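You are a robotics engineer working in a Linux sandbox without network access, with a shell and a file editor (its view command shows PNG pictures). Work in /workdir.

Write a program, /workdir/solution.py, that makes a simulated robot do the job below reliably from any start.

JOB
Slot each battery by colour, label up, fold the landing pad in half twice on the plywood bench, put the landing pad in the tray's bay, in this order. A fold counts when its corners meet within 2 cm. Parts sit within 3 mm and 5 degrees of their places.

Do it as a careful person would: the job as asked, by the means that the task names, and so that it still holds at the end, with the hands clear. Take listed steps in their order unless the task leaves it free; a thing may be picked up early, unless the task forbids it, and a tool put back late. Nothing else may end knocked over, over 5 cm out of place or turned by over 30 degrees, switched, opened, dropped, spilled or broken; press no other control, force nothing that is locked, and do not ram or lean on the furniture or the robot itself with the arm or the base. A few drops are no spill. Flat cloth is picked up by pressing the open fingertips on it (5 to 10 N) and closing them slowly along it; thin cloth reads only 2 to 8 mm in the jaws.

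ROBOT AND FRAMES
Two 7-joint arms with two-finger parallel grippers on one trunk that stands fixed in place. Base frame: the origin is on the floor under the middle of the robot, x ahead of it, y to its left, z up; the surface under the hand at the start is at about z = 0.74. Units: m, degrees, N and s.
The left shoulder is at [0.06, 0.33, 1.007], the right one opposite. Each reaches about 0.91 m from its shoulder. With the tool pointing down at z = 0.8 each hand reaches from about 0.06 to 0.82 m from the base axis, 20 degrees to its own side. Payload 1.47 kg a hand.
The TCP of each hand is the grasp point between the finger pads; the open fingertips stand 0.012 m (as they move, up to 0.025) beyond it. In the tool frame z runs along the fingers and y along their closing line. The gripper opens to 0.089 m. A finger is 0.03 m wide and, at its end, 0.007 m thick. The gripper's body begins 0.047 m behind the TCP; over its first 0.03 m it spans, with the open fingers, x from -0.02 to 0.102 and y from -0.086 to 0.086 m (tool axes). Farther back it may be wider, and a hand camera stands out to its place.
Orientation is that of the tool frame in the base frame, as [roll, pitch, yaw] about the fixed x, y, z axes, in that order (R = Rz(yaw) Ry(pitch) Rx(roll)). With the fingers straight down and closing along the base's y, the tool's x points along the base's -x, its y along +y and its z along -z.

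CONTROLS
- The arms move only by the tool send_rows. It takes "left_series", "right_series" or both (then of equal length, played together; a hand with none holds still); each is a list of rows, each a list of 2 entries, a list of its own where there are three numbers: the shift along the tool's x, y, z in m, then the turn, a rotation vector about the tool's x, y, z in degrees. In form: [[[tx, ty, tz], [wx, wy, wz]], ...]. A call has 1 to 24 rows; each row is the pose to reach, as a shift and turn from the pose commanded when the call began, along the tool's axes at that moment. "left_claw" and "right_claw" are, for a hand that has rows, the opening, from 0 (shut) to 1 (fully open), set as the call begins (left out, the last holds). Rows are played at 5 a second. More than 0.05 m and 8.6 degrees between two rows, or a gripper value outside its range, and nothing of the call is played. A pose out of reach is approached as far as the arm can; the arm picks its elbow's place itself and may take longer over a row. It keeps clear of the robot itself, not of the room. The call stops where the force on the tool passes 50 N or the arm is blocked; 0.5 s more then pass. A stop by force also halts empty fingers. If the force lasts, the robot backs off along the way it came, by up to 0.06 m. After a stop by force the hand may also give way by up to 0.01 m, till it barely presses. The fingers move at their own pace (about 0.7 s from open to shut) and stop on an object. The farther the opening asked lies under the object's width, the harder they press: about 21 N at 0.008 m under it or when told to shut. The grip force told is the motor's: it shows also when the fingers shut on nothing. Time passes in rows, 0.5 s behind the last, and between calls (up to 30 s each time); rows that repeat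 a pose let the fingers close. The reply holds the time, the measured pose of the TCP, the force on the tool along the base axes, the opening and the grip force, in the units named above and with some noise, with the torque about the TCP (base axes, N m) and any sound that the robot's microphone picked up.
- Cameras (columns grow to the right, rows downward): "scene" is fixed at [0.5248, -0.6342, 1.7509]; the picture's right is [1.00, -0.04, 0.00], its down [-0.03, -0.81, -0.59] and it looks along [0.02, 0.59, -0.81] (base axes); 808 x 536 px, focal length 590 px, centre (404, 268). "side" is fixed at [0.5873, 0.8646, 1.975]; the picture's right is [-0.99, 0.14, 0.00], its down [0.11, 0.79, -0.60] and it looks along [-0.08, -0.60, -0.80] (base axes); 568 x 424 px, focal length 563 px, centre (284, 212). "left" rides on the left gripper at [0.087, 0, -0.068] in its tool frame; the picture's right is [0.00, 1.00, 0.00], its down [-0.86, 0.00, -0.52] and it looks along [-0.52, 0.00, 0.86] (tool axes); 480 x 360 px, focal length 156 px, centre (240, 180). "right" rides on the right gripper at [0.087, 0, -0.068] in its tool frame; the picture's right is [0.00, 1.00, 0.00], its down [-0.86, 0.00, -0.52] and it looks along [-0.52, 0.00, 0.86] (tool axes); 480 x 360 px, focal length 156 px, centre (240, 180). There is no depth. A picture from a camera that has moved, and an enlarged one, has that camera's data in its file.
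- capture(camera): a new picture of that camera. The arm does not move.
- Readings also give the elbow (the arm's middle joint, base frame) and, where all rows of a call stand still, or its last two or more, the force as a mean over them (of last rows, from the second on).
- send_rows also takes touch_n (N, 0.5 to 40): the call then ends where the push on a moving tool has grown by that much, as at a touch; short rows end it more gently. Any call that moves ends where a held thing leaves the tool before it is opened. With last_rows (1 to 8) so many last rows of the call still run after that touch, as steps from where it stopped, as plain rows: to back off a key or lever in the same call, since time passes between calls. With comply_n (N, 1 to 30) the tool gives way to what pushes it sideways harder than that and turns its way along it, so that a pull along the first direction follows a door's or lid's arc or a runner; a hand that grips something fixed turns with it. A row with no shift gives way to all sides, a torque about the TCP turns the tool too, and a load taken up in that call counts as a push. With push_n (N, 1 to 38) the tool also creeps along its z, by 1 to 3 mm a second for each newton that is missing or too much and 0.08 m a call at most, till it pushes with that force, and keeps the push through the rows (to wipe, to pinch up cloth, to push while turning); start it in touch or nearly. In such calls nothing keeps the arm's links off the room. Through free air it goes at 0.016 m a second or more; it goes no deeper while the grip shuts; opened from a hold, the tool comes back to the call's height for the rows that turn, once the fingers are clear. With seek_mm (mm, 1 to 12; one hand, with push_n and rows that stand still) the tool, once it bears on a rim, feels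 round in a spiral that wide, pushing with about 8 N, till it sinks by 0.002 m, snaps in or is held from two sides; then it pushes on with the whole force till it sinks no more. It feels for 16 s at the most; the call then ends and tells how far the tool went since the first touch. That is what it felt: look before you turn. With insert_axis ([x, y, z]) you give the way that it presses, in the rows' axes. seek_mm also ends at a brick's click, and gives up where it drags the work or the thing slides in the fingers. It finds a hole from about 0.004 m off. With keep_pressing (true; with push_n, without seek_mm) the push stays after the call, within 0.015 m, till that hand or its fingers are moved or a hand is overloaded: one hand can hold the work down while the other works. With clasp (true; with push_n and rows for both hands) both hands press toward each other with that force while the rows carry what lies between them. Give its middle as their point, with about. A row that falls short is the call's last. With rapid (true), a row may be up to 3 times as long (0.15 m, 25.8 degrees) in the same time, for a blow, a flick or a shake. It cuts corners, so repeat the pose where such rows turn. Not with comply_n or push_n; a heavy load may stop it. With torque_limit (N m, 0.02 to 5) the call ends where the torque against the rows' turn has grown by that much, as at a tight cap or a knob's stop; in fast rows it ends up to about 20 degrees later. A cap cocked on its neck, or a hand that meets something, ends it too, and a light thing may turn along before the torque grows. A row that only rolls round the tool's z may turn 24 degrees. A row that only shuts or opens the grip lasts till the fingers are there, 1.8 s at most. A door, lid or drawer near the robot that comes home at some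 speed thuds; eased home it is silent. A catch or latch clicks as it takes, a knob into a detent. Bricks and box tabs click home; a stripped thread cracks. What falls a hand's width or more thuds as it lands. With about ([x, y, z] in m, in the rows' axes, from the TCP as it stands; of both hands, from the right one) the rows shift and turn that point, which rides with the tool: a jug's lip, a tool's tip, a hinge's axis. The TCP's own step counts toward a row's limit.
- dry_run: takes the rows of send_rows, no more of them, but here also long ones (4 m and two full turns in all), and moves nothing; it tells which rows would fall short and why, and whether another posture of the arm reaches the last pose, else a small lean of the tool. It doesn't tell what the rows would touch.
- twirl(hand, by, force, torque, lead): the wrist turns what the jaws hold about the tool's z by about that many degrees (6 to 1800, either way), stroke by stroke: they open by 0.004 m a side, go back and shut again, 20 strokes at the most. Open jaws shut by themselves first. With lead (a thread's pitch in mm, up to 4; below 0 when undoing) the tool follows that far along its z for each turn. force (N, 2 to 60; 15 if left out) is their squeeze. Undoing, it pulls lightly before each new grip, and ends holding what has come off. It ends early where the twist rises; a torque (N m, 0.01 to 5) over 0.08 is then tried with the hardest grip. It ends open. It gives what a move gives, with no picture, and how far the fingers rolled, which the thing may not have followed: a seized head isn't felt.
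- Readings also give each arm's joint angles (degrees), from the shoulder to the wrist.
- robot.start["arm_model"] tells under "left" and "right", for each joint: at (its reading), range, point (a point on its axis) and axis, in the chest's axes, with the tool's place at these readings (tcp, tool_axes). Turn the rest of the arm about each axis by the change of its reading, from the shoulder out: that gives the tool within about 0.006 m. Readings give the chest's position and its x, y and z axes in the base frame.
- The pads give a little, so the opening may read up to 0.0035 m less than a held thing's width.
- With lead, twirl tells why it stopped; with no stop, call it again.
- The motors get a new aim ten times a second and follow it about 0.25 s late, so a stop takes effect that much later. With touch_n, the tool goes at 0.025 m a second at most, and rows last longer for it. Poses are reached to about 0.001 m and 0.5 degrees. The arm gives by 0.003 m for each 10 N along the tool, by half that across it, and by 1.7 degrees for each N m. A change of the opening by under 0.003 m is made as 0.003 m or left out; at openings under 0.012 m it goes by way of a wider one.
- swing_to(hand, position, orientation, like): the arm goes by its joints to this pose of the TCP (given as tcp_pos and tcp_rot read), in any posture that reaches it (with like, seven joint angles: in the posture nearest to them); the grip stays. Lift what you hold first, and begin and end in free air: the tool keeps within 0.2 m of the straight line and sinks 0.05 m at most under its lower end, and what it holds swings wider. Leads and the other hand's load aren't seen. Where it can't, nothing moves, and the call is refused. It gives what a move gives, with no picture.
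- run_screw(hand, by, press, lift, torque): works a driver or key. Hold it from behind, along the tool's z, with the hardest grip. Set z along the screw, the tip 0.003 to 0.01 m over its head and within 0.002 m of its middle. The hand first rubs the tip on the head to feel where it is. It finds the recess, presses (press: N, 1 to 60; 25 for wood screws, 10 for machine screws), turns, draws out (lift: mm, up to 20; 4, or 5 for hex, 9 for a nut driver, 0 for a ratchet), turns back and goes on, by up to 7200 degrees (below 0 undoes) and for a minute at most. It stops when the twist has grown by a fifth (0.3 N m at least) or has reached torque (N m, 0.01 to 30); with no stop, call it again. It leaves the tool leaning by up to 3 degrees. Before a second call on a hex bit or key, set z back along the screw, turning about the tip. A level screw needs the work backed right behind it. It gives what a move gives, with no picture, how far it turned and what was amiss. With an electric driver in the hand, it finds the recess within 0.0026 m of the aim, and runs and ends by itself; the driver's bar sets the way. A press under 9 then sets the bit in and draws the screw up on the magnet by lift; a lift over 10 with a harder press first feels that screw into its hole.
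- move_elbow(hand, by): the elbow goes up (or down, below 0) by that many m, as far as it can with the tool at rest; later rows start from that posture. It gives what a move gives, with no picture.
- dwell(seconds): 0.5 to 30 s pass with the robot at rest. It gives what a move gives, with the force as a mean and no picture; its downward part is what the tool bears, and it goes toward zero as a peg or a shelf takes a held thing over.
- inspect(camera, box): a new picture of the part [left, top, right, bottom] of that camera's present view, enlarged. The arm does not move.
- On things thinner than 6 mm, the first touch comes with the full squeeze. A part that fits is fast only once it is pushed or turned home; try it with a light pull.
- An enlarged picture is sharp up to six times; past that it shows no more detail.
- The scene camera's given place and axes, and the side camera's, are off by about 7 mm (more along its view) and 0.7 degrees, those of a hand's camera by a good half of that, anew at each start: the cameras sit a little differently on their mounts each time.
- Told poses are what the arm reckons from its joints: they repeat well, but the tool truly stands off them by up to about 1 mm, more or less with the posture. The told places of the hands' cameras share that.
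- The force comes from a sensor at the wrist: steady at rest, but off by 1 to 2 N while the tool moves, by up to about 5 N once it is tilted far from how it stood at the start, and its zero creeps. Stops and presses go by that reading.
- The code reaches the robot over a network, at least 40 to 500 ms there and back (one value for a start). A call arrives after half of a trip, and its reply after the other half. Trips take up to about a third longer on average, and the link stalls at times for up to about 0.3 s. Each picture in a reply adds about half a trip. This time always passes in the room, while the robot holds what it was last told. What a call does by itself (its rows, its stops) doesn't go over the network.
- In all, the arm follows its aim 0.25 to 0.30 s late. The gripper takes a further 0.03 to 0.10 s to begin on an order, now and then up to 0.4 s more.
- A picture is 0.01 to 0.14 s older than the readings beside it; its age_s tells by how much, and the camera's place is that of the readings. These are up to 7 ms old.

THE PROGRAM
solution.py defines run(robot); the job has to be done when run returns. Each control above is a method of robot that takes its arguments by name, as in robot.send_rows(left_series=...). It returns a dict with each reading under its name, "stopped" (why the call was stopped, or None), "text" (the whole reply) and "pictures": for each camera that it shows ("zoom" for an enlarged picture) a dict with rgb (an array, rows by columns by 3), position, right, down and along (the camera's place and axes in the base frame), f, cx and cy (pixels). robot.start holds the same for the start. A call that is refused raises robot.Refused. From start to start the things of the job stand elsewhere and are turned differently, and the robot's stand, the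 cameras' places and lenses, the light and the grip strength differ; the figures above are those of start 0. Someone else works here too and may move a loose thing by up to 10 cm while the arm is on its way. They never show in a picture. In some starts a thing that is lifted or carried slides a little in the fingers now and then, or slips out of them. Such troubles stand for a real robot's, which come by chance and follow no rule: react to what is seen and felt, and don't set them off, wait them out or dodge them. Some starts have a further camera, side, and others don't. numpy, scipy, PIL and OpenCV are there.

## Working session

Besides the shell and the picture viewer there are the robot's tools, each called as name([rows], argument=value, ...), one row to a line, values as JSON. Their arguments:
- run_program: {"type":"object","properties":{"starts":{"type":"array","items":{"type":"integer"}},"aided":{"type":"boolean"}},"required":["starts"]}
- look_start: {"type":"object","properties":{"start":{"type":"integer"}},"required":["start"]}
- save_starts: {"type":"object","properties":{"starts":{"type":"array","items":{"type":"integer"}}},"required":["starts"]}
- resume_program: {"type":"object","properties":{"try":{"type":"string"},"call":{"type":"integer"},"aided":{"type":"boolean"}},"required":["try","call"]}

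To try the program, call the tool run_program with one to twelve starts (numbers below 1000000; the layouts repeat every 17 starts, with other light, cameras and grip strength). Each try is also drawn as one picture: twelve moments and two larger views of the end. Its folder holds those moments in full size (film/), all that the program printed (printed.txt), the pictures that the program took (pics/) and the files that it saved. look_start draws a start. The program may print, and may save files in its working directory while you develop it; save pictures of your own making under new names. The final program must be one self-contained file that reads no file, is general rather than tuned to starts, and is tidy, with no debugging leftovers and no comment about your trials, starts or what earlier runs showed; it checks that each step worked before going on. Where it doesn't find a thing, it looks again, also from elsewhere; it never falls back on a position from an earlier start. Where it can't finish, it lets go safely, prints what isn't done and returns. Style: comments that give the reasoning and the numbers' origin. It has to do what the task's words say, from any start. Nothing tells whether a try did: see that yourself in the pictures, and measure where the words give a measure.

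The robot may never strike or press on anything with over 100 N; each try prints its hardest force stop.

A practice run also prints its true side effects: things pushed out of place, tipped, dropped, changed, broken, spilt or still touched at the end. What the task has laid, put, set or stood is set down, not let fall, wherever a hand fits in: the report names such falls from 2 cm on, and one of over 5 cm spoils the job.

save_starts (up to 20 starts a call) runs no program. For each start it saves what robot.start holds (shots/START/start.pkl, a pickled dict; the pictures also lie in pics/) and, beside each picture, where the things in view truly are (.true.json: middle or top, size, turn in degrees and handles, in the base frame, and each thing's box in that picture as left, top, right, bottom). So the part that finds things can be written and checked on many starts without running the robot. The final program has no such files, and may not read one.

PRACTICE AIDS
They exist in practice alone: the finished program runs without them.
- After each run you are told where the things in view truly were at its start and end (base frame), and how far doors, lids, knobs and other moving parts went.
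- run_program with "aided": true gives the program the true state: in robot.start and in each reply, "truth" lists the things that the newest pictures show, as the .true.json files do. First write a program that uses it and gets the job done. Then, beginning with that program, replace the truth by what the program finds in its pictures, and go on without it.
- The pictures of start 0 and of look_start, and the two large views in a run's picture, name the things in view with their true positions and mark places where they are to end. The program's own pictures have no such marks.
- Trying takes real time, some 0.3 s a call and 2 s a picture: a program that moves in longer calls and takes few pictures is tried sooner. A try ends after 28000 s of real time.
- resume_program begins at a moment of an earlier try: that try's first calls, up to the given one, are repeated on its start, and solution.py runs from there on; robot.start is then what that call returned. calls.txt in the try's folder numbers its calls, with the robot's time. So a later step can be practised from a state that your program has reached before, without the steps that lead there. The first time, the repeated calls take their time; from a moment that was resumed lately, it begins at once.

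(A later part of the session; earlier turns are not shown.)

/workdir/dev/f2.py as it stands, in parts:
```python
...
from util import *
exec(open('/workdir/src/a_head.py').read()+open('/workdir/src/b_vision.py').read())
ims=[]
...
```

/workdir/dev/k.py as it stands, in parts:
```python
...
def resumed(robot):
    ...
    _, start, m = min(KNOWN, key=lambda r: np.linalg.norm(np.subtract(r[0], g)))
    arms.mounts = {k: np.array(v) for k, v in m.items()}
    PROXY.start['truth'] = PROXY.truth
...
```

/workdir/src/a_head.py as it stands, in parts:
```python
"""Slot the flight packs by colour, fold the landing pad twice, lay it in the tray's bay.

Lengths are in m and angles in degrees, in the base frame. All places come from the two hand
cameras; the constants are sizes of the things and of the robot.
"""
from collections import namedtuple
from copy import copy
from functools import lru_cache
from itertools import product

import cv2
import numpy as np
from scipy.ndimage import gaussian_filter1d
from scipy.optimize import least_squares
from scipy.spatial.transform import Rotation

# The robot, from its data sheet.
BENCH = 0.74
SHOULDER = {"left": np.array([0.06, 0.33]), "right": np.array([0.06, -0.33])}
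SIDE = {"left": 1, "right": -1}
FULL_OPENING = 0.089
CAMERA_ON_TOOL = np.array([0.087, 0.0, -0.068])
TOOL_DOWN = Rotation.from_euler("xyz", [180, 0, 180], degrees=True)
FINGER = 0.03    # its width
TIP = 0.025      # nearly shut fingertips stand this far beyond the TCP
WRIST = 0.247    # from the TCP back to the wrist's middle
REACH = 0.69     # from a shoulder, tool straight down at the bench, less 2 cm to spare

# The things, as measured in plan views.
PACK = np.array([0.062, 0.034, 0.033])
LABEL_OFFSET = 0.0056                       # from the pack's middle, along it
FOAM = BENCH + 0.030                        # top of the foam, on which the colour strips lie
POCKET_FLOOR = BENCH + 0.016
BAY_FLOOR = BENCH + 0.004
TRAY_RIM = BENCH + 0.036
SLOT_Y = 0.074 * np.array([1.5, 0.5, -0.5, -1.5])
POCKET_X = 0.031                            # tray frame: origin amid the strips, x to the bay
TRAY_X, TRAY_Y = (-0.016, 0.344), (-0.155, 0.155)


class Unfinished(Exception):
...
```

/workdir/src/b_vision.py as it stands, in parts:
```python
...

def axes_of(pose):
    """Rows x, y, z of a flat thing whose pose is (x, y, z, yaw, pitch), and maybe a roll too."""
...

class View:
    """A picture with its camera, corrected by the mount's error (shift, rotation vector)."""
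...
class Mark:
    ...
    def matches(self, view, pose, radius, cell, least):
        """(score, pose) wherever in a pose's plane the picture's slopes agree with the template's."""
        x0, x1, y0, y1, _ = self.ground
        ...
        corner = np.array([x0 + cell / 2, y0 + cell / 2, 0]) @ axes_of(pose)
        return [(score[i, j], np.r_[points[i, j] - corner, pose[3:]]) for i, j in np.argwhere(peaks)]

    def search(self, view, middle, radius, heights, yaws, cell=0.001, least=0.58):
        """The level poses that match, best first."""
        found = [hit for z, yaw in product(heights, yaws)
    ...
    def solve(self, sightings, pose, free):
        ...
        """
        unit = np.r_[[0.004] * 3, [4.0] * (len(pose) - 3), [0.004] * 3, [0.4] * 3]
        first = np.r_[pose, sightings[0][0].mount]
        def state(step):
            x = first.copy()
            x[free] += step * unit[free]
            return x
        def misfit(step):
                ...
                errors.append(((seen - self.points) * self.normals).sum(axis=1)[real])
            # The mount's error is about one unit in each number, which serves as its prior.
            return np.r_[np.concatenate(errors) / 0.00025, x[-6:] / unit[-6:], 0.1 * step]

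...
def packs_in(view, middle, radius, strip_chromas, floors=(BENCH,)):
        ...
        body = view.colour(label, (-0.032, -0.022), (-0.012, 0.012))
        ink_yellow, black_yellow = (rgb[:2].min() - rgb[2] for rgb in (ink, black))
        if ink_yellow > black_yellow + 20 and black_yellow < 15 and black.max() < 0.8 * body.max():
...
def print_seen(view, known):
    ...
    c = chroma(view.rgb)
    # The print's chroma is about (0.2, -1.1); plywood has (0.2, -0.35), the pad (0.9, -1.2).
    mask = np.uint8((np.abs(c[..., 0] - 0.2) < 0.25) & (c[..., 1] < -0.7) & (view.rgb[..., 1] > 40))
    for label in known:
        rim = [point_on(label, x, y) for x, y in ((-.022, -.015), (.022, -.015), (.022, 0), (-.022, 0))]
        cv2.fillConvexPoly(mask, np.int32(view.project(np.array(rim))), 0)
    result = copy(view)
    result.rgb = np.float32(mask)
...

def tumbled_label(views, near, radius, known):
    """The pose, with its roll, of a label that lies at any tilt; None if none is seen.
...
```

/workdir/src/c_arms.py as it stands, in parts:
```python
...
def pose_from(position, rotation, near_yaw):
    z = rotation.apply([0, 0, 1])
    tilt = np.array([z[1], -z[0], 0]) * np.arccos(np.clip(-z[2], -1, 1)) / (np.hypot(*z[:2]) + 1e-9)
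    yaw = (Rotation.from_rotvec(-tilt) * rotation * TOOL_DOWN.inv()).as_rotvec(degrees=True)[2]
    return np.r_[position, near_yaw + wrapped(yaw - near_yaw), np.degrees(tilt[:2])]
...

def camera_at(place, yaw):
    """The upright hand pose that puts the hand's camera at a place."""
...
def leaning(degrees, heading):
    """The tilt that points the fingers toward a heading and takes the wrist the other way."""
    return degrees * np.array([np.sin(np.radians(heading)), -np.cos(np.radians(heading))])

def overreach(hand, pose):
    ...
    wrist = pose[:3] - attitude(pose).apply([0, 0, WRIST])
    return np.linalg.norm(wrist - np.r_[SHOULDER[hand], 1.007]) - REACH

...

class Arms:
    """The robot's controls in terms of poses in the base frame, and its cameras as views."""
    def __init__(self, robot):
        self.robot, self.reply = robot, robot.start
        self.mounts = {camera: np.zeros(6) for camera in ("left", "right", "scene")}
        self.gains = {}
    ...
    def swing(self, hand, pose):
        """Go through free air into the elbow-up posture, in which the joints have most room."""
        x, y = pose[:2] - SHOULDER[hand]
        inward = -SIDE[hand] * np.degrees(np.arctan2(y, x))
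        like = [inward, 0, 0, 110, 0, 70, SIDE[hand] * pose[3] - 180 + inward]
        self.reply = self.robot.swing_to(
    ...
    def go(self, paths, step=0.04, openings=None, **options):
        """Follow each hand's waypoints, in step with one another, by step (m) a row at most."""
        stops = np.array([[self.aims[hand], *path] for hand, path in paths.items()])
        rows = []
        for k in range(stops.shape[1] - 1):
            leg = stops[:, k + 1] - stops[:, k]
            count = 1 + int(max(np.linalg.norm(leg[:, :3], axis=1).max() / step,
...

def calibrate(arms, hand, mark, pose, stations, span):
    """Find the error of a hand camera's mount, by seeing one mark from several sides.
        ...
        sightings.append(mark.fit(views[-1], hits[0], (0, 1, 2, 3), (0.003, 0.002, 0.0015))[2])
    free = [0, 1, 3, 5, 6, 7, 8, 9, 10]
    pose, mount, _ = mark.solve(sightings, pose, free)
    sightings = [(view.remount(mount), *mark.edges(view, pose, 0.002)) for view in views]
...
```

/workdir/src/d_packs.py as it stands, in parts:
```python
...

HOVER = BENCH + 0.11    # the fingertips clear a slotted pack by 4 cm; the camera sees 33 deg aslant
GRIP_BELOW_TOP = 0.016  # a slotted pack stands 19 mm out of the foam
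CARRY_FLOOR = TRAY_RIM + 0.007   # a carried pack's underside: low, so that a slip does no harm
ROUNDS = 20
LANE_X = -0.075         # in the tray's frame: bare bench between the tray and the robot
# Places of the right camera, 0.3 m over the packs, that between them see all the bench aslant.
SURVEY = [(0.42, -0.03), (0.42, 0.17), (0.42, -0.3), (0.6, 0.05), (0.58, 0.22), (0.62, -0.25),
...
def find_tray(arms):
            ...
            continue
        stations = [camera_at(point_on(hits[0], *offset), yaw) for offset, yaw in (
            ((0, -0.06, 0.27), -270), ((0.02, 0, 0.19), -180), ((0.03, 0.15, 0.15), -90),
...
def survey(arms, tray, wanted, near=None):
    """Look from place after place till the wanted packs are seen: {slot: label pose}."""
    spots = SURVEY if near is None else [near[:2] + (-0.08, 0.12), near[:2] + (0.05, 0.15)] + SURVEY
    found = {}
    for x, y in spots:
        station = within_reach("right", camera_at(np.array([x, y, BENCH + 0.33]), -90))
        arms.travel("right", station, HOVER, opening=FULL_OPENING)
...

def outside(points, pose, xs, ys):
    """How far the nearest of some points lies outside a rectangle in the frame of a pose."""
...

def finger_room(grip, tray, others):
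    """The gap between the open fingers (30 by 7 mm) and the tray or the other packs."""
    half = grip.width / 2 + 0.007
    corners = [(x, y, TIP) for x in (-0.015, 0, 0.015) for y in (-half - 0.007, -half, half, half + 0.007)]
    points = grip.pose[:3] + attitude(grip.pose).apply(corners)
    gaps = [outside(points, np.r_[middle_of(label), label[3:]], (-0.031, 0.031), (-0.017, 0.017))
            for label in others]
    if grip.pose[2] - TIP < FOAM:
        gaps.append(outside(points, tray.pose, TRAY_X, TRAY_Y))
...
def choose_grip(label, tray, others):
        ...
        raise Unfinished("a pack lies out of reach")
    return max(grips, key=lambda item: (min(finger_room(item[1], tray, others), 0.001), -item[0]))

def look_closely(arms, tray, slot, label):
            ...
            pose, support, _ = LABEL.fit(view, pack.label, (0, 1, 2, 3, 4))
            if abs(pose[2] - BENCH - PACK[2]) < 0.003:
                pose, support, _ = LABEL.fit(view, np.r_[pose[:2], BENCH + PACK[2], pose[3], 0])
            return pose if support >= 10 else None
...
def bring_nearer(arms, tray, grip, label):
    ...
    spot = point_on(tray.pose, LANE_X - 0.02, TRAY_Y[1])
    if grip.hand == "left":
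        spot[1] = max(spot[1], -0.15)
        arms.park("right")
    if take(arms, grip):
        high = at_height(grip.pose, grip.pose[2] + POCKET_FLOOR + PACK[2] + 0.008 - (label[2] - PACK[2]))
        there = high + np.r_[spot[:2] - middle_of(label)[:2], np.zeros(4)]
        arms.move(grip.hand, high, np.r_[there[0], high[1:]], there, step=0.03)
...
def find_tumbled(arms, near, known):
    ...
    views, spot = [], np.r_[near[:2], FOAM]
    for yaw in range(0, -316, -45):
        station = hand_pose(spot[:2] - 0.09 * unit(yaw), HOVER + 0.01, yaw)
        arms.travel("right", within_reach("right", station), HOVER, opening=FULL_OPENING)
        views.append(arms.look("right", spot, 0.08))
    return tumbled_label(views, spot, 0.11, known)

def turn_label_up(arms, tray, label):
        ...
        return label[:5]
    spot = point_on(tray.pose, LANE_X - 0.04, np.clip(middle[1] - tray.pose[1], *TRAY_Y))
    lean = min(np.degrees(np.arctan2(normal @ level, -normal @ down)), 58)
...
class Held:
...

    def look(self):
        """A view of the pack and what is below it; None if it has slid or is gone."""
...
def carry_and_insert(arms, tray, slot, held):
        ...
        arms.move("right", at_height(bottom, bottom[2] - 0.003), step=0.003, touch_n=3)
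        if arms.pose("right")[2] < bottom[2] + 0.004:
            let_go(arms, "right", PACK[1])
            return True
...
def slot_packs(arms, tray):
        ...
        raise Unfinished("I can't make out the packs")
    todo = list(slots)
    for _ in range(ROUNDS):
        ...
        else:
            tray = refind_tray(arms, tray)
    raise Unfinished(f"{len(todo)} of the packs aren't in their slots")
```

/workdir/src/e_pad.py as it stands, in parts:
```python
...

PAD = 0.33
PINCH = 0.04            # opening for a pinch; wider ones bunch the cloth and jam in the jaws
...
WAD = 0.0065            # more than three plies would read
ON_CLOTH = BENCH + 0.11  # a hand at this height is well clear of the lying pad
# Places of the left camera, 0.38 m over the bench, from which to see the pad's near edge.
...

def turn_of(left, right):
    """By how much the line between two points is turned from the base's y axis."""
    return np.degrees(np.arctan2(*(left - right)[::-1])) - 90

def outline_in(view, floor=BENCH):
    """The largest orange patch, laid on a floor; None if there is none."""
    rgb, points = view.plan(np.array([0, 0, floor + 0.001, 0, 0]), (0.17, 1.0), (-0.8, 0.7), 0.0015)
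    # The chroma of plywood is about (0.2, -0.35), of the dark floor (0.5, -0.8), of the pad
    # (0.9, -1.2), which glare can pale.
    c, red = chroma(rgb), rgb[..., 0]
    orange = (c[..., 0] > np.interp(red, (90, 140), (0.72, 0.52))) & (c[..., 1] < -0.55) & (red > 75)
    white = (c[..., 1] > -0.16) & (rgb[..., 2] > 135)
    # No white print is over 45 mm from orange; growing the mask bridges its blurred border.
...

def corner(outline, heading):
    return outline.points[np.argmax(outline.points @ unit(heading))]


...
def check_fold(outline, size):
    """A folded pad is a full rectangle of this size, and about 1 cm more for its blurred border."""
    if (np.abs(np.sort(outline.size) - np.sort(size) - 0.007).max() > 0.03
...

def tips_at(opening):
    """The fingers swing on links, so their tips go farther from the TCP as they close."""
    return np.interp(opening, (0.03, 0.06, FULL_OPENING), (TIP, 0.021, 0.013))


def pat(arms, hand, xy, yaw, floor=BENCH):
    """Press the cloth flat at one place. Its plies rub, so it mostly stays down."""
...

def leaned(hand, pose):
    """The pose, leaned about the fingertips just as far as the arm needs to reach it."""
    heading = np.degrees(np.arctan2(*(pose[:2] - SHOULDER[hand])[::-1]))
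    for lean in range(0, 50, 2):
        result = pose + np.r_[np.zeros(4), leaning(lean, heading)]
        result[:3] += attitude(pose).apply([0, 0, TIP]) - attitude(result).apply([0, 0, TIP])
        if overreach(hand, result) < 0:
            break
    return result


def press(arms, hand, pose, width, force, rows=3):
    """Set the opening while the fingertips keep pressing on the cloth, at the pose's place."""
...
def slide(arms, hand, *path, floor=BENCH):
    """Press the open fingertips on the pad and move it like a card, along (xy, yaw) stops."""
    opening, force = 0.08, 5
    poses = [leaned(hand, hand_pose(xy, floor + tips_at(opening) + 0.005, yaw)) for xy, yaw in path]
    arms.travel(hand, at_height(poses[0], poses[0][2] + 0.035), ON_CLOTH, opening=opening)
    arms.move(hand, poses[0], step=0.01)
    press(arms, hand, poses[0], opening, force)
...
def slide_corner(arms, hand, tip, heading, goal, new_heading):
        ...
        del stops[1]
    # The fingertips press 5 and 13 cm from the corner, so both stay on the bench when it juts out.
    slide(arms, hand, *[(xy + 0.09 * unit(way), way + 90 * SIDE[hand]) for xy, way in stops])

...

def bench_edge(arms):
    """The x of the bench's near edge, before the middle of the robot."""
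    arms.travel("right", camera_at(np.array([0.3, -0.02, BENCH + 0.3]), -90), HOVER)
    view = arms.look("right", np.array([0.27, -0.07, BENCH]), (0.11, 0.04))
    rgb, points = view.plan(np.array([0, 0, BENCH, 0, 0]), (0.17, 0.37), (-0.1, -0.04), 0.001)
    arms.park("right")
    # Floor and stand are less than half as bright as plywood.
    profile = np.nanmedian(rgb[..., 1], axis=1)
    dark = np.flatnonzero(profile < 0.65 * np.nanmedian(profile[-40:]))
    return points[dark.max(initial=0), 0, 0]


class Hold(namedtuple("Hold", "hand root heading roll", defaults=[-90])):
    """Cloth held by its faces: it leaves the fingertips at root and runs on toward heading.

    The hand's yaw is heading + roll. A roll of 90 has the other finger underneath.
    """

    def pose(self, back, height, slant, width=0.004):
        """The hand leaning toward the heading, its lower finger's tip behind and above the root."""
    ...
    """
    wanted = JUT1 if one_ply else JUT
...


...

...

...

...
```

View /workdir/runs/095_start4/film.png

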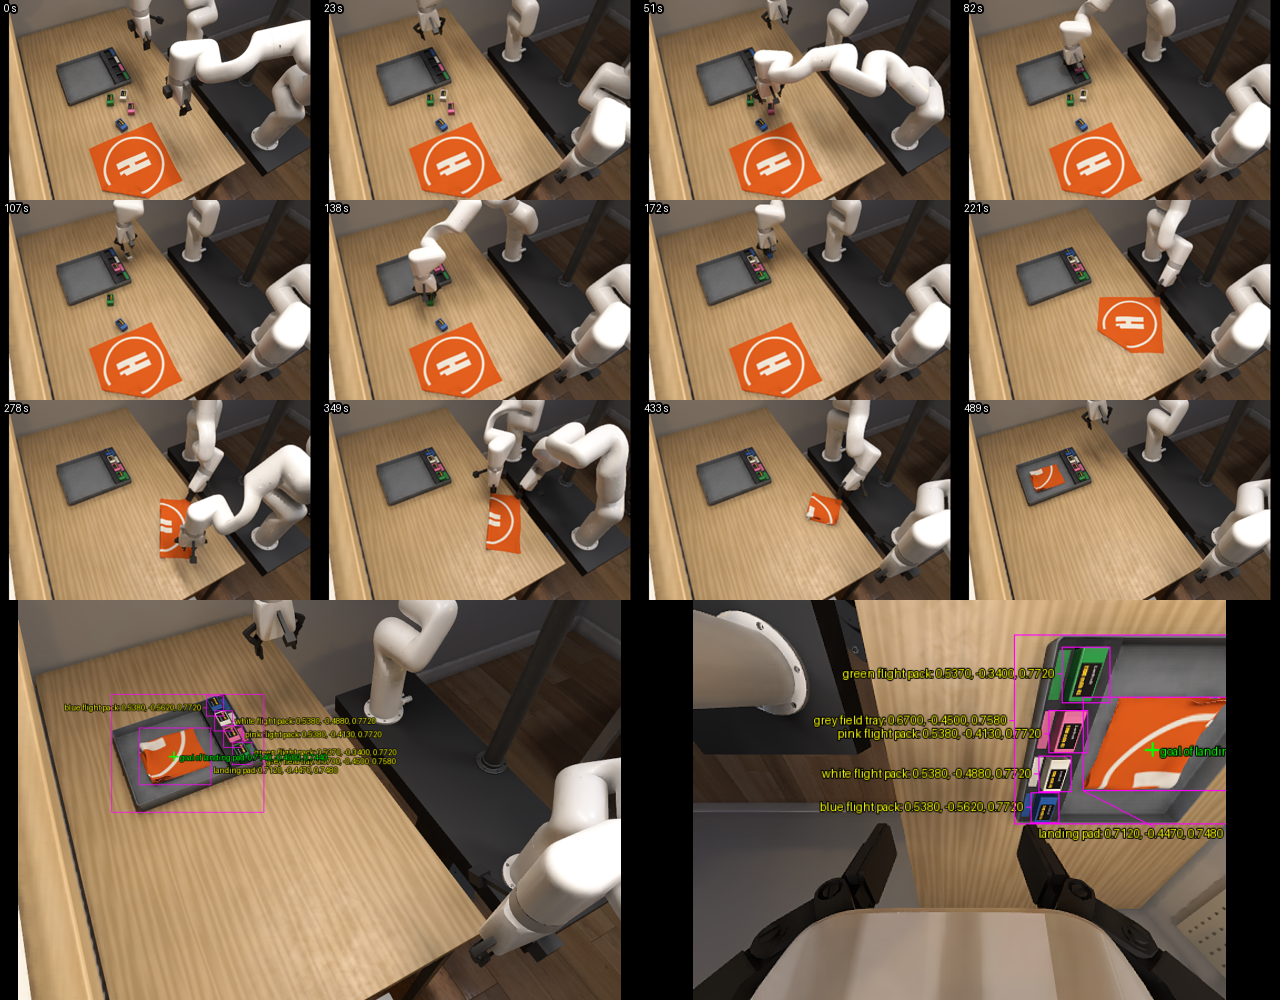

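```bash
cd /workdir && mkdir -p dev/src_095 && cp src/* dev/src_095/ && python - <<'E'
def sub(s, old, new):
    assert s.count(old) == 1, (s.count(old), old)
    return s.replace(old, new)

# ---------------- head
open('src/a_head.py','w').write('''"""Slot the flight packs by colour, fold the landing pad twice, lay it in the tray's bay.

Lengths are in m and angles in degrees, in the base frame. All places come from the two hand
cameras, which are first calibrated on the tray's colour strips and on a pack's label; the
constants are sizes of the things and of the robot.
"""
from collections import namedtuple
from copy import copy
from functools import lru_cache
from itertools import product

import cv2
import numpy as np
from scipy.ndimage import gaussian_filter1d
from scipy.optimize import least_squares
from scipy.spatial.transform import Rotation

# The robot, from its data sheet and its arm model.
BENCH = 0.74
SHOULDER = {"left": np.array([0.06, 0.33]), "right": np.array([0.06, -0.33])}
SHOULDER_Z = 1.007
SIDE = {"left": 1, "right": -1}
FULL_OPENING = 0.089
CAMERA_ON_TOOL = np.array([0.087, 0.0, -0.068])
TOOL_DOWN = Rotation.from_euler("xyz", [180, 0, 180], degrees=True)
FINGER = 0.03    # its width
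TIP = 0.025      # nearly shut fingertips stand this far beyond the TCP
WRIST = 0.247    # from the TCP back to the wrist's middle
REACH = 0.69     # from a shoulder to the wrist's middle, less 2 cm to spare

# The things, as measured in the cameras' pictures.
PACK = np.array([0.062, 0.034, 0.033])
LABEL_OFFSET = 0.0056             # from the pack's middle, along it
PAD = 0.33                        # the side of the spread landing pad
FOAM = BENCH + 0.030              # top of the foam, on which the colour strips lie
POCKET_FLOOR = BENCH + 0.016
BAY_FLOOR = BENCH + 0.004
TRAY_RIM = BENCH + 0.036
# The tray's frame has its origin amid the strips, and its x toward the bay.
TRAY_X, TRAY_Y = (-0.016, 0.344), (-0.155, 0.155)
SLOT_Y = 0.074 * np.array([1.5, 0.5, -0.5, -1.5])
POCKET_X = 0.031
BAY_X, BAY = 0.208, (0.264, 0.302)   # the bay's middle and its size


class Unfinished(Exception):
    """A step that could not be made to work."""


# ---------------------------------------------------------------- geometry

def wrapped(angle, period=360.0):
    return (angle + period / 2) % period - period / 2


def unit(heading):
    return np.array([np.cos(np.radians(heading)), np.sin(np.radians(heading))])


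def heading_of(vector):
    return np.degrees(np.arctan2(vector[1], vector[0]))


def frame(turn):
    """Rows: the directions ahead and to the left, turned by some degrees."""
    return np.array([unit(turn), unit(turn + 90)])


def axes_of(pose):
    """Rows x, y, z of a flat thing whose pose is (x, y, z, yaw, pitch), and maybe a roll too."""
    return Rotation.from_euler("ZYX"[:len(pose) - 3], pose[3:], degrees=True).as_matrix().T


def point_on(pose, x, y=0.0, z=0.0):
    return pose[:3] + np.array([x, y, z]) @ axes_of(pose)


def outside(points, pose, xs, ys):
    """How far the nearest of some points lies outside a rectangle in the frame of a pose."""
    x, y = frame(pose[3]) @ (points[:, :2] - pose[:2]).T
    return np.max([xs[0] - x, x - xs[1], ys[0] - y, y - ys[1]], axis=0).min()


''')

# ---------------- vision
s=open('src/b_vision.py').read()
s=s[:s.index("def axes_of")]+s[s.index("class View:"):]
s=sub(s,'''"""(score, pose) wherever in a pose's plane the picture's slopes agree with the template's."""''','''"""(score, pose) wherever in a pose's plane the picture's slopes are the template's."""''')
s=sub(s,"""        return [(score[i, j], np.r_[points[i, j] - corner, pose[3:]]) for i, j in np.argwhere(peaks)]""","""        return [(score[i, j], np.r_[points[i, j] - corner, pose[3:]])
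                for i, j in np.argwhere(peaks)]""")
s=sub(s,'''        """The level poses that match, best first."""''','''        """The level poses that match, best first. A perfect match scores 1."""''')
s=sub(s,"""        unit = np.r_[[0.004] * 3, [4.0] * (len(pose) - 3), [0.004] * 3, [0.4] * 3]""","""        scale = np.r_[[0.004] * 3, [4.0] * (len(pose) - 3), [0.004] * 3, [0.4] * 3]""")
s=sub(s,"step * unit[free]","step * scale[free]")
s=sub(s,"""            # The mount's error is about one unit in each number, which serves as its prior.
            return np.r_[np.concatenate(errors) / 0.00025, x[-6:] / unit[-6:], 0.1 * step]""","""            # Edges are good to about 0.25 mm. The data sheet's 4 mm and 0.4 degrees for the
            # mount's error serve as its prior.
            return np.r_[np.concatenate(errors) / 0.00025, x[-6:] / scale[-6:], 0.1 * step]""")
s=sub(s,"""        ink_yellow, black_yellow =""","""        # A true label has yellow print, and beside that a part darker than the pack.
        ink_yellow, black_yellow =""")
s=sub(s,"""    # The print's chroma is about (0.2, -1.1); plywood has (0.2, -0.35), the pad (0.9, -1.2).
    mask = np.uint8((np.abs(c[..., 0] - 0.2) < 0.25) & (c[..., 1] < -0.7) & (view.rgb[..., 1] > 40))
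    for label in known:
        rim = [point_on(label, x, y) for x, y in ((-.022, -.015), (.022, -.015), (.022, 0), (-.022, 0))]
        cv2.fillConvexPoly(mask, np.int32(view.project(np.array(rim))), 0)""","""    # The print's chroma is about (0.2, -1.1); plywood has (0.2, -0.35), the pad (0.9, -1.2).
    mask = np.uint8((np.abs(c[..., 0] - 0.2) < 0.25) & (c[..., 1] < -0.7) & (view.rgb[..., 1] > 40))
    printed_half = (-0.022, -0.015), (0.022, -0.015), (0.022, 0), (-0.022, 0)
    for label in known:
        rim = np.array([point_on(label, x, y) for x, y in printed_half])
        cv2.fillConvexPoly(mask, np.int32(view.project(rim)), 0)""")
s=s[:s.index("def tumbled_label")]+'''def print_place(views, near, radius, known):
    """The point in space at which most of the views see yellow print."""
    masks, peaks, span = [print_seen(view, known) for view in views], [], (-radius, radius)
    for z in np.arange(BENCH + 0.008, BENCH + 0.07, 0.004):
        plans = [mask.plan(np.r_[near[:2], z, 0, 0], span, span, 0.001) for mask in masks]
        votes = sum(np.sqrt(cv2.GaussianBlur(np.nan_to_num(seen), (0, 0), 7)) for seen, _ in plans)
        peaks.append((votes.max(), plans[0][1].reshape(-1, 3)[votes.argmax()]))
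    return max(peaks, key=lambda peak: peak[0])[1]


def tumbled_label(views, place):
    """The pose, with its roll, of a label whose print is at a place; None if there is none.

    All tilts are tried, each in the views that would see the label less than 72 degrees aslant.
    """
    best, hits = 0, []
    for turn in product(range(0, 360, 12), (-24, 0, 24), range(-108, 109, 18)):
        pose = np.r_[place, turn]
        pose[:3] = point_on(pose, 0, -np.mean(YELLOW_PRINT[2:]))
        normal, found = axes_of(pose)[2], []
        for view in views:
            if normal @ (view.place - place) > 0.3 * np.linalg.norm(view.place - place):
                matches = LABEL.matches(view, pose, 0.009, 0.0015, 0.4)
                found += [(*max(matches, key=lambda hit: hit[0]), view)] if matches else []
        total = sum(score - 0.4 for score, _, _ in found)
        if total > best:
            best, hits = total, found
    if len(hits) < 2:
        return None
    sightings = [LABEL.fit(view, pose, (0, 1, 2, 3), (0.003, 0.002))[2] for _, pose, view in hits]
    pose = np.mean([pose for _, pose, _ in hits], axis=0)
    for reach in (0.003, 0.002, 0.0015):
        pose, _, support = LABEL.solve(sightings, pose, list(range(6)))
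        sightings = [(view, *LABEL.edges(view, pose, reach)) for _, _, view in hits]
    return pose if support >= len(LABEL.points) else None


'''
open('src/b_vision.py','w').write(s)

# ---------------- arms
s=open('src/c_arms.py').read()
s=sub(s,"""    tilt = np.array([z[1], -z[0], 0]) * np.arccos(np.clip(-z[2], -1, 1)) / (np.hypot(*z[:2]) + 1e-9)
""","""    lean = np.arccos(np.clip(-z[2], -1, 1))
    tilt = lean * np.array([z[1], -z[0], 0]) / (np.hypot(*z[:2]) + 1e-9)
""")
s=sub(s,"""def camera_at(""",'''def tips_at(opening):
    """The fingers swing on links, so their tips go farther from the TCP as they close."""
    return np.interp(opening, (0.03, 0.06, FULL_OPENING), (TIP, 0.021, 0.013))


def camera_at(''')
s=sub(s,"return degrees * np.array([np.sin(np.radians(heading)), -np.cos(np.radians(heading))])","return degrees * unit(heading - 90)")
s=sub(s,"np.r_[SHOULDER[hand], 1.007]","np.r_[SHOULDER[hand], SHOULDER_Z]")
s=sub(s,"""class Arms:""",'''def leaned(hand, pose):
    """The pose, leaned about the fingertips just as far as the arm needs to reach it."""
    heading = heading_of(pose[:2] - SHOULDER[hand])
    for lean in range(0, 50, 2):
        result = pose + np.r_[np.zeros(4), leaning(lean, heading)]
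        result[:3] += attitude(pose).apply([0, 0, TIP]) - attitude(result).apply([0, 0, TIP])
        if overreach(hand, result) < 0:
            break
    return result


class Arms:''')
s=sub(s,"""{camera: np.zeros(6) for camera in ("left", "right", "scene")}""","""{hand: np.zeros(6) for hand in SIDE}""")
s=sub(s,"""        x, y = pose[:2] - SHOULDER[hand]
        inward = -SIDE[hand] * np.degrees(np.arctan2(y, x))
""","""        inward = -SIDE[hand] * heading_of(pose[:2] - SHOULDER[hand])
""")
s=sub(s,'''        """Follow each hand's waypoints, in step with one another, by step (m) a row at most."""
''','''        """Follow each hand's waypoints, in step with one another, by step (m) a row at most.

        A row may turn by 8.6 degrees, and a call has 24 rows.
        """
''')
s=s[:s.index("    def look(self")]+'''    def look(self, hand, around=None, radius=0.0):
        """A new view: the whole picture, or enlarged on a level rectangle around a point."""
        picture = self.robot.capture(camera=hand)["pictures"][hand]
        if hand not in self.gains:
            self.gains[hand] = wood_gains(View(picture, self.mounts[hand], np.ones(3)))
        view = View(picture, self.mounts[hand], self.gains[hand])
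        if around is None:
            return view
        corners = np.c_[np.multiply(list(product((-1, 1), repeat=2)), radius), np.zeros(4)]
        pixels, size = view.project(around[:3] + corners), np.array(view.rgb.shape[1::-1])
        # More than six times shows no more detail.
        half = size / 2 * np.clip((np.ptp(pixels, axis=0) / size).max(), 1 / 6, 1)
        middle = np.clip((pixels.min(axis=0) + pixels.max(axis=0)) / 2, half, size - half)
        box = [int(v) for v in np.r_[middle - half, middle + half]]
        picture = self.robot.inspect(camera=hand, box=box)["pictures"]["zoom"]
        return View(picture, self.mounts[hand], self.gains[hand])


'''+s[s.index("def calibrate("):]
s=sub(s,"""    free = [0, 1, 3, 5, 6, 7, 8, 9, 10]
""","""    free = [0, 1, 3, *range(5, 11)]   # the mark's x, y and yaw, and all of the mount
""")
open('src/c_arms.py','w').write(s)

# ---------------- packs
s=open('src/d_packs.py').read()
s=s[:s.index("HOVER = ")]+'''HOVER = BENCH + 0.11             # the fingertips clear a slotted pack by 4 cm
GRIP_BELOW_TOP = 0.016           # a slotted pack stands 19 mm out of the foam
CARRY_FLOOR = TRAY_RIM + 0.007   # a carried pack's underside: low, so that a slip does no harm
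LANE_X = -0.075                  # in the tray's frame: bare bench between the tray and the robot
TRIES = 28                       # a pack needs one, and up to three more for each slip or shift
'''+s[s.index("# Places of the right camera"):]
s=sub(s,"""        stations = [camera_at(point_on(hits[0], *offset), yaw)""","""        # Three sides and three heights tell the camera's shift from its turn.
        stations = [camera_at(point_on(hits[0], *offset), yaw)""")
s=sub(s,"""    spots = SURVEY if near is None else [near[:2] + (-0.08, 0.12), near[:2] + (0.05, 0.15)] + SURVEY
    found = {}
    for x, y in spots:
""","""    first = [] if near is None else [near[:2] + (-0.08, 0.12), near[:2] + (0.05, 0.15)]
    found = {}
    for x, y in first + SURVEY:
""")
s=s[:s.index("def outside(")]+s[s.index("def finger_room"):]
s=sub(s,"""    half = grip.width / 2 + 0.007
    corners = [(x, y, TIP) for x in (-0.015, 0, 0.015) for y in (-half - 0.007, -half, half, half + 0.007)]
    points = grip.pose[:3] + attitude(grip.pose).apply(corners)
    gaps = [outside(points, np.r_[middle_of(label), label[3:]], (-0.031, 0.031), (-0.017, 0.017))
            for label in others]
""","""    inner, outer = grip.width / 2 + 0.007, grip.width / 2 + 0.014
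    corners = list(product((-FINGER / 2, 0, FINGER / 2), (-outer, -inner, inner, outer), [TIP]))
    points = grip.pose[:3] + attitude(grip.pose).apply(corners)
    xs, ys = np.outer(PACK[:2], (-0.5, 0.5))
    gaps = [outside(points, label, xs - LABEL_OFFSET, ys) for label in others]
""")
s=sub(s,"""    return max(grips, key=lambda item: (min(finger_room(item[1], tray, others), 0.001), -item[0]))""","""    return max(grips, key=lambda item: (min(finger_room(item[1], tray, others), 0.001), -item[0]))""")
s=sub(s,"""            if abs(pose[2] - BENCH - PACK[2]) < 0.003:
""","""            # On the bench its height and pitch are known, which sharpens the rest.
            if abs(pose[2] - BENCH - PACK[2]) < 0.003:
""")
s=sub(s,"""    if grip.hand == "left":
        spot[1] = max(spot[1], -0.15)
""","""    if grip.hand == "left":
        spot[1] = max(spot[1], -0.15)   # the left arm reaches no farther across
""")
s=sub(s,"""        high = at_height(grip.pose, grip.pose[2] + POCKET_FLOOR + PACK[2] + 0.008 - (label[2] - PACK[2]))
""","""        # Its underside goes 8 mm over the top of a slotted pack.
        underside = label[2] - PACK[2]
        high = at_height(grip.pose, grip.pose[2] - underside + POCKET_FLOOR + PACK[2] + 0.008)
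""")
s=sub(s,"""    for yaw in range(0, -316, -45):
""","""    for yaw in range(0, -360, -45):
        # From here the camera looks 47 degrees aslant, and so sees the sides of things too.
""")
s=sub(s,"return tumbled_label(views, spot, 0.11, known)","return tumbled_label(views, print_place(views, spot, 0.11, known))")
s=sub(s,"""    spot = point_on(tray.pose, LANE_X - 0.04, np.clip""","""    spot = point_on(tray.pose, LANE_X - 0.04, np.clip""")
s=sub(s,"""        if arms.pose("right")[2] < bottom[2] + 0.004:
""","""        # A pack that has caught on the foam stops 14 mm short.
        if arms.pose("right")[2] < bottom[2] + 0.004:
""")
s=s[:s.index("    todo = list(slots)")]+'''    todo = set(slots)
    for _ in range(TRIES):
        if todo - set(labels):
            labels.update(survey(arms, tray, todo - set(labels)))
        if not todo & set(labels):
            break
        slot = min(todo & set(labels), key=lambda k: labels[k][0])
        if slot_one(arms, tray, slot, labels):
            todo.remove(slot)
        else:
            tray = refind_tray(arms, tray)
    if todo:
        raise Unfinished(f"{len(todo)} of the packs aren't in their slots")
    return tray


'''
open('src/d_packs.py','w').write(s)

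# ---------------- pad
s=open('src/e_pad.py').read()
s=s[:s.index("PAD = 0.33")]+'''PINCH = 0.04         # opening for a pinch; wider ones bunch the cloth, which jams in the jaws
PINCHED_HEM = 0.031  # the cloth that such a pinch gathers between the hem and the fingertips
ONE_PLY = 0.0008     # empty jaws read 0, and 1.5 mm or more with cloth
WAD = 0.0065         # more than the plies of a flat pinch read
JUT = 0.02           # corners stick out straight by this much; from 3 cm on they droop
SCOOP = 0.065        # opening in which the upper finger clears the pad as the lower one rises
SLANT = 35           # lean for laying cloth down; beyond 45 the gripper's body meets the bench
CREEP = 0.005        # plies follow this far when the finger is drawn out from under them
# The pad is folded askew by this much, so that only its right corner comes to the bench's edge.
SKEW = -30
# Places of the left camera, 0.38 m over the bench, from which to see the pad's near edge.
PAD_SURVEY = [(0.68, 0.2), (0.6, 0.3), (0.7, 0.38), (0.68, 0.02), (0.5, 0.15)]
# The fingertips' way in the first fold: (ahead of where the lower hem is to lie, over the bench).
# The pad hangs 25 mm clear. It is drawn away from the robot as it touches down, so that its hem
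# trails flat and isn't tucked under; then the hands come back over the part that lies.
HANG = (-0.03, PAD + 0.025)
TOUCH_DOWN = [(-0.02, 0.323), (0.08, 0.29), (0.15, 0.24)]
DRAPE = [(0.29, 0.09), (0.24, 0.11), (0.2, 0.105)]


'''+s[s.index("def turn_of"):]
s=s.replace("ON_CLOTH","HOVER")
s=sub(s,"return np.degrees(np.arctan2(*(left - right)[::-1])) - 90","return heading_of(left - right) - 90")
s=sub(s,"""    rgb, points = view.plan(np.array([0, 0, floor + 0.001, 0, 0]), (0.17, 1.0), (-0.8, 0.7), 0.0015)
""","""    plane = np.array([0, 0, floor + 0.001, 0, 0])
    rgb, points = view.plan(plane, (0.17, 1.0), (-0.8, 0.7), 0.0015)
""")
s=sub(s,"""    orange = (c[..., 0] > np.interp(red, (90, 140), (0.72, 0.52))) & (c[..., 1] < -0.55) & (red > 75)
""","""    least = np.interp(red, (90, 140), (0.72, 0.52))
    orange = (c[..., 0] > least) & (c[..., 1] < -0.55) & (red > 75)
""")
s=sub(s,'''def corner(outline, heading):
''','''def corner(outline, heading):
    """The outline's farthest point toward a heading."""
''')
s=sub(s,'''"""A folded pad is a full rectangle of this size, and about 1 cm more for its blurred border."""''','''"""A folded pad is a full rectangle of this size, and 7 mm more for its blurred border."""''')
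s=s[:s.index("def tips_at")]+s[s.index("def pat("):]
s=s[:s.index("def leaned")]+s[s.index("def press("):]
s=sub(s,'''    """Press the open fingertips on the pad and move it like a card, along (xy, yaw) stops."""
''','''    """Press the open fingertips on the pad and move it like a card, along (xy, yaw) stops.

    The wide stance turns the pad along with the hand; 5 N are enough for the fingers to grip it.
    """
''')
s=sub(s,"""    poses = [leaned(hand, hand_pose(xy, floor + tips_at(opening) + 0.005, yaw)) for xy, yaw in path]
""","""    height = floor + tips_at(opening) + 0.005
    poses = [leaned(hand, hand_pose(xy, height, yaw)) for xy, yaw in path]
""")
s=sub(s,"""    # The fingertips press 5 and 13 cm from the corner, so both stay on the bench when it juts out.
""","""    # The fingertips press 5 and 13 cm from the corner, so both stay over the bench.
""")
s=sub(s,s[s.index("def bench_edge"):s.index("class Hold")],'''def bench_edge(arms):
    """The x of the bench's near edge, which runs square to the robot."""
    for y in (-0.07, -0.17, 0.03):
        arms.travel("right", camera_at(np.array([0.3, y + 0.05, BENCH + 0.3]), -90), HOVER)
        spot = np.array([0.27, y, BENCH, 0, 0])
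        view = arms.look("right", spot, (0.11, 0.04))
        rgb, points = view.plan(spot, (-0.1, 0.1), (-0.03, 0.03), 0.001)
        # The floor and the robot's stand are less than half as bright as plywood.
        profile = np.nanmedian(rgb[..., 1], axis=1)
        dark = np.flatnonzero(profile < 0.65 * np.nanmedian(profile[-40:]))
        if len(dark) > 10:
            arms.park("right")
            return points[dark.max(), 0, 0]
    raise Unfinished("I can't make out the bench's edge")


''')
s=sub(s,'''        """The hand leaning toward the heading, its lower finger's tip behind and above the root."""''','''        """The hand leaning toward the heading, the lower fingertip behind and above the root."""''')
s=sub(s,"""    wanted = JUT1 if one_ply else JUT
""","""    wanted = JUT + 0.004 * one_ply   # one ply is taken short of the edge, so it juts out more
""")
s=sub(s,"""        if tip[0] < goal[0] + 0.005 and square[0] < tip[0] - 0.02:
            tip = square
""","""        if tip[0] < goal[0] + 0.005 and square[0] < tip[0] - 0.02:
            tip = square   # the corner hangs down over the edge
""")
s=sub(s,"""            seen = corner_near(arms, hand, tip, heading + 180, BENCH - 0.003 * (1 + one_ply))
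""","""            sag = 0.006 if one_ply else 0.003
            seen = corner_near(arms, hand, tip, heading + 180, BENCH - sag)
""")
s=sub(s,"""    return holding(arms, hand) and not shows_cloth(arms, hand, hold.root - 0.008 * unit(hold.heading))
""","""    left_behind = hold.root - 0.008 * unit(hold.heading)
    return holding(arms, hand) and not shows_cloth(arms, hand, left_behind)
""")
s=sub(s,"""        arms.travel("left", camera_at(np.r_[place, BENCH + 0.38], 180), 1.0, opening=FULL_OPENING)""","""        arms.travel("left", camera_at(np.r_[place, BENCH + 0.38], 180), 1.0, opening=FULL_OPENING)""")
s=sub(s,"""    heading = SKEW + 45
    # The left hand, which reaches the pad, brings it to the right one.
    for _ in range(3):
        left, right = near_corners(arms)
        aim = goal - (JUT1 - 0.004) * unit(heading)
""","""    heading = SKEW + 45
    aim = goal - JUT * unit(heading)
    # The left hand, which reaches the pad, brings it to the right one.
    for _ in range(3):
        left, right = near_corners(arms)
""")
s=sub(s,"""        # The held part is in the air and seems wider than it is; 150 degrees picks the lying corner.
""","""        # The held part is in the air and seems too wide; 150 degrees picks the lying corner.
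""")
s=sub(s,"""        # A tuck shortens the hem or pulls one end of it ahead.
""","""        # A tuck shortens the hem or pulls one end of it ahead: then hang the pad up again.
""")
s=sub(s,"""    # The pinched hem stands up in the jaws, and falls out ahead of them as they open.
    left = corners[0] + L1[0] * x + L1[1] * y
    right = Hold("right", corners[1] + depth * unit(turn + 45) + L1[2] * x + L1[3] * y, turn + 45)
""","""    # The pinched hem stands up in the jaws, and falls out toward the robot as they open.
    left = corners[0] + PINCHED_HEM * x - FINGER / 2 * y
    right = Hold("right", corners[1] + depth * unit(turn + 45), turn + 45)
""")
s=sub(s,'''    """The second fold: the strip's right end is laid on its left end. Returns the pad's outline."""
''','''    """The second fold. Returns the outline of the square that it makes.

    The left hand carries the strip's two right corners to its two left ones, and the right hand
    carries the end of the first fold alongside, so that the strip doesn't twist.
    """
''')
s=sub(s,"""    # The right hand takes the end of the first fold; its inner finger stays where it is set down.
""","""    # The inner finger stays where it is set down, so that the pinch doesn't drag the strip.
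""")
s=sub(s,"""        return Hold("left", target + depth * unit(turn - 45) + L2[0] * x + L2[1] * y, turn - 45, 90)
""","""        return Hold("left", target + (depth + CREEP) * unit(turn - 45), turn - 45, 90)
""")
s=sub(s,"""    def station(part, rise):
        spine""","""    def station(part, rise):
        \"\"\"Both hands when a part of the way is done, on an arc that rises by so much.\"\"\"
        spine""")
s=sub(s,"""    follow(arms, [{"left": landing().pose(0, 0.017, SLANT), "right": station(1, -0.013)["right"]}],
           0.006)
""","""    follow(arms, [dict(station(1, -0.013), left=landing().pose(0, 0.017, SLANT))], 0.006)
""")
s=s[:s.index("def lay_in_bay")]+'''def lay_in_bay(arms, tray, pad, edge):
    """Carry the folded pad by its four corners, and draw it into the bay so that it trails flat."""
    hold, depth, _ = take_corners(arms, "right", pad, SKEW - 45, np.array([edge, 0.0]), 0)
    diagonal = PAD / np.sqrt(2)
    heading, middle = tray.pose[3] - 45, point_on(tray.pose, BAY_X)[:2]
    # The bends of the folds take up about 2 cm of the diagonal.
    end = Hold("right", middle - ((diagonal - 0.02) / 2 - depth - CREEP) * unit(heading), heading)
    floor = BAY_FLOOR - BENCH
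    touching = floor + diagonal - depth
    high = POCKET_FLOOR + PACK[2] - BENCH + diagonal - depth + 0.025   # 25 mm over the packs
    arms.move("right", hold.pose(-0.12, 0.17, 15), hold.pose(-0.18, high, 0), step=0.02)
    arms.move("right", end.pose(-0.275, high, 0), step=0.03)
    # The lowest corner touches down in the bay's far corner, and trails from there.
    arms.move("right", end.pose(-0.275, touching + 0.02, 0), end.pose(-0.195, touching - 0.02, 0),
              end.pose(-0.07, floor + 0.08, 20), end.pose(-0.035, floor + 0.025, 20),
              end.pose(0, floor + 0.017, 20), step=0.015)
    lay_down(arms, end, 20, floor + 0.017)
    pad = look_down(arms, "right", middle, -180, BAY_FLOOR)
    pat(arms, "right", corner(pad, heading + 180) + 0.02 * unit(heading), heading - 90, BAY_FLOOR)


def check_bay(arms, tray):
    """See that all of the pad lies inside the bay; if not, slide it to the bay's middle."""
    middle = point_on(tray.pose, BAY_X)[:2]
    for _ in range(3):
        pad = look_down(arms, "right", middle, -180, BAY_FLOOR)
        if (np.abs((pad.points - middle) @ frame(tray.pose[3]).T) < np.divide(BAY, 2)).all():
            return check_fold(pad, (PAD / 2, PAD / 2))
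        slide(arms, "right", (pad.middle, -180), (middle, -180), floor=BAY_FLOOR)
    raise Unfinished("the landing pad isn't all inside the bay")


'''
open('src/e_pad.py','w').write(s)

s=open('src/f_main.py').read()
s=s.lstrip("\n")
s=sub(s,"""        arms.go({hand: [at_height(arms.aims[hand], BENCH + 0.035)] for hand in held}, 0.01, touch_n=3)
""","""        down = {hand: [at_height(arms.aims[hand], BENCH + 0.035)] for hand in held}
        arms.go(down, 0.01, touch_n=3)
""")
s=sub(s,"""        lay_in_bay(arms, refind_tray(arms, tray), square, edge)
""","""        tray = refind_tray(arms, tray)
        lay_in_bay(arms, tray, square, edge)
        check_bay(arms, refind_tray(arms, tray))
""")
open('src/f_main.py','w').write(s)
E
./build.sh final; awk 'length>100{print FILENAME": "FNR": "length}' solution.py; python -m pyflakes solution.py 2>&1 | head; grep -n "ROUNDS\|JUT1\|L1\b\|L2\b\|BAIM\|lies_in_bay" solution.py; sed -i 's/^ROUNDS = /TRIES = /' dev/dr.py; sed -i "s/arms.mounts = {k: np.array(v) for k, v in m.items()}/arms.mounts = {k: np.array(v) for k, v in m.items()}/" dev/k.py; dev/v.sh none ""
```

```text
python3.13: No module named pyflakes
```

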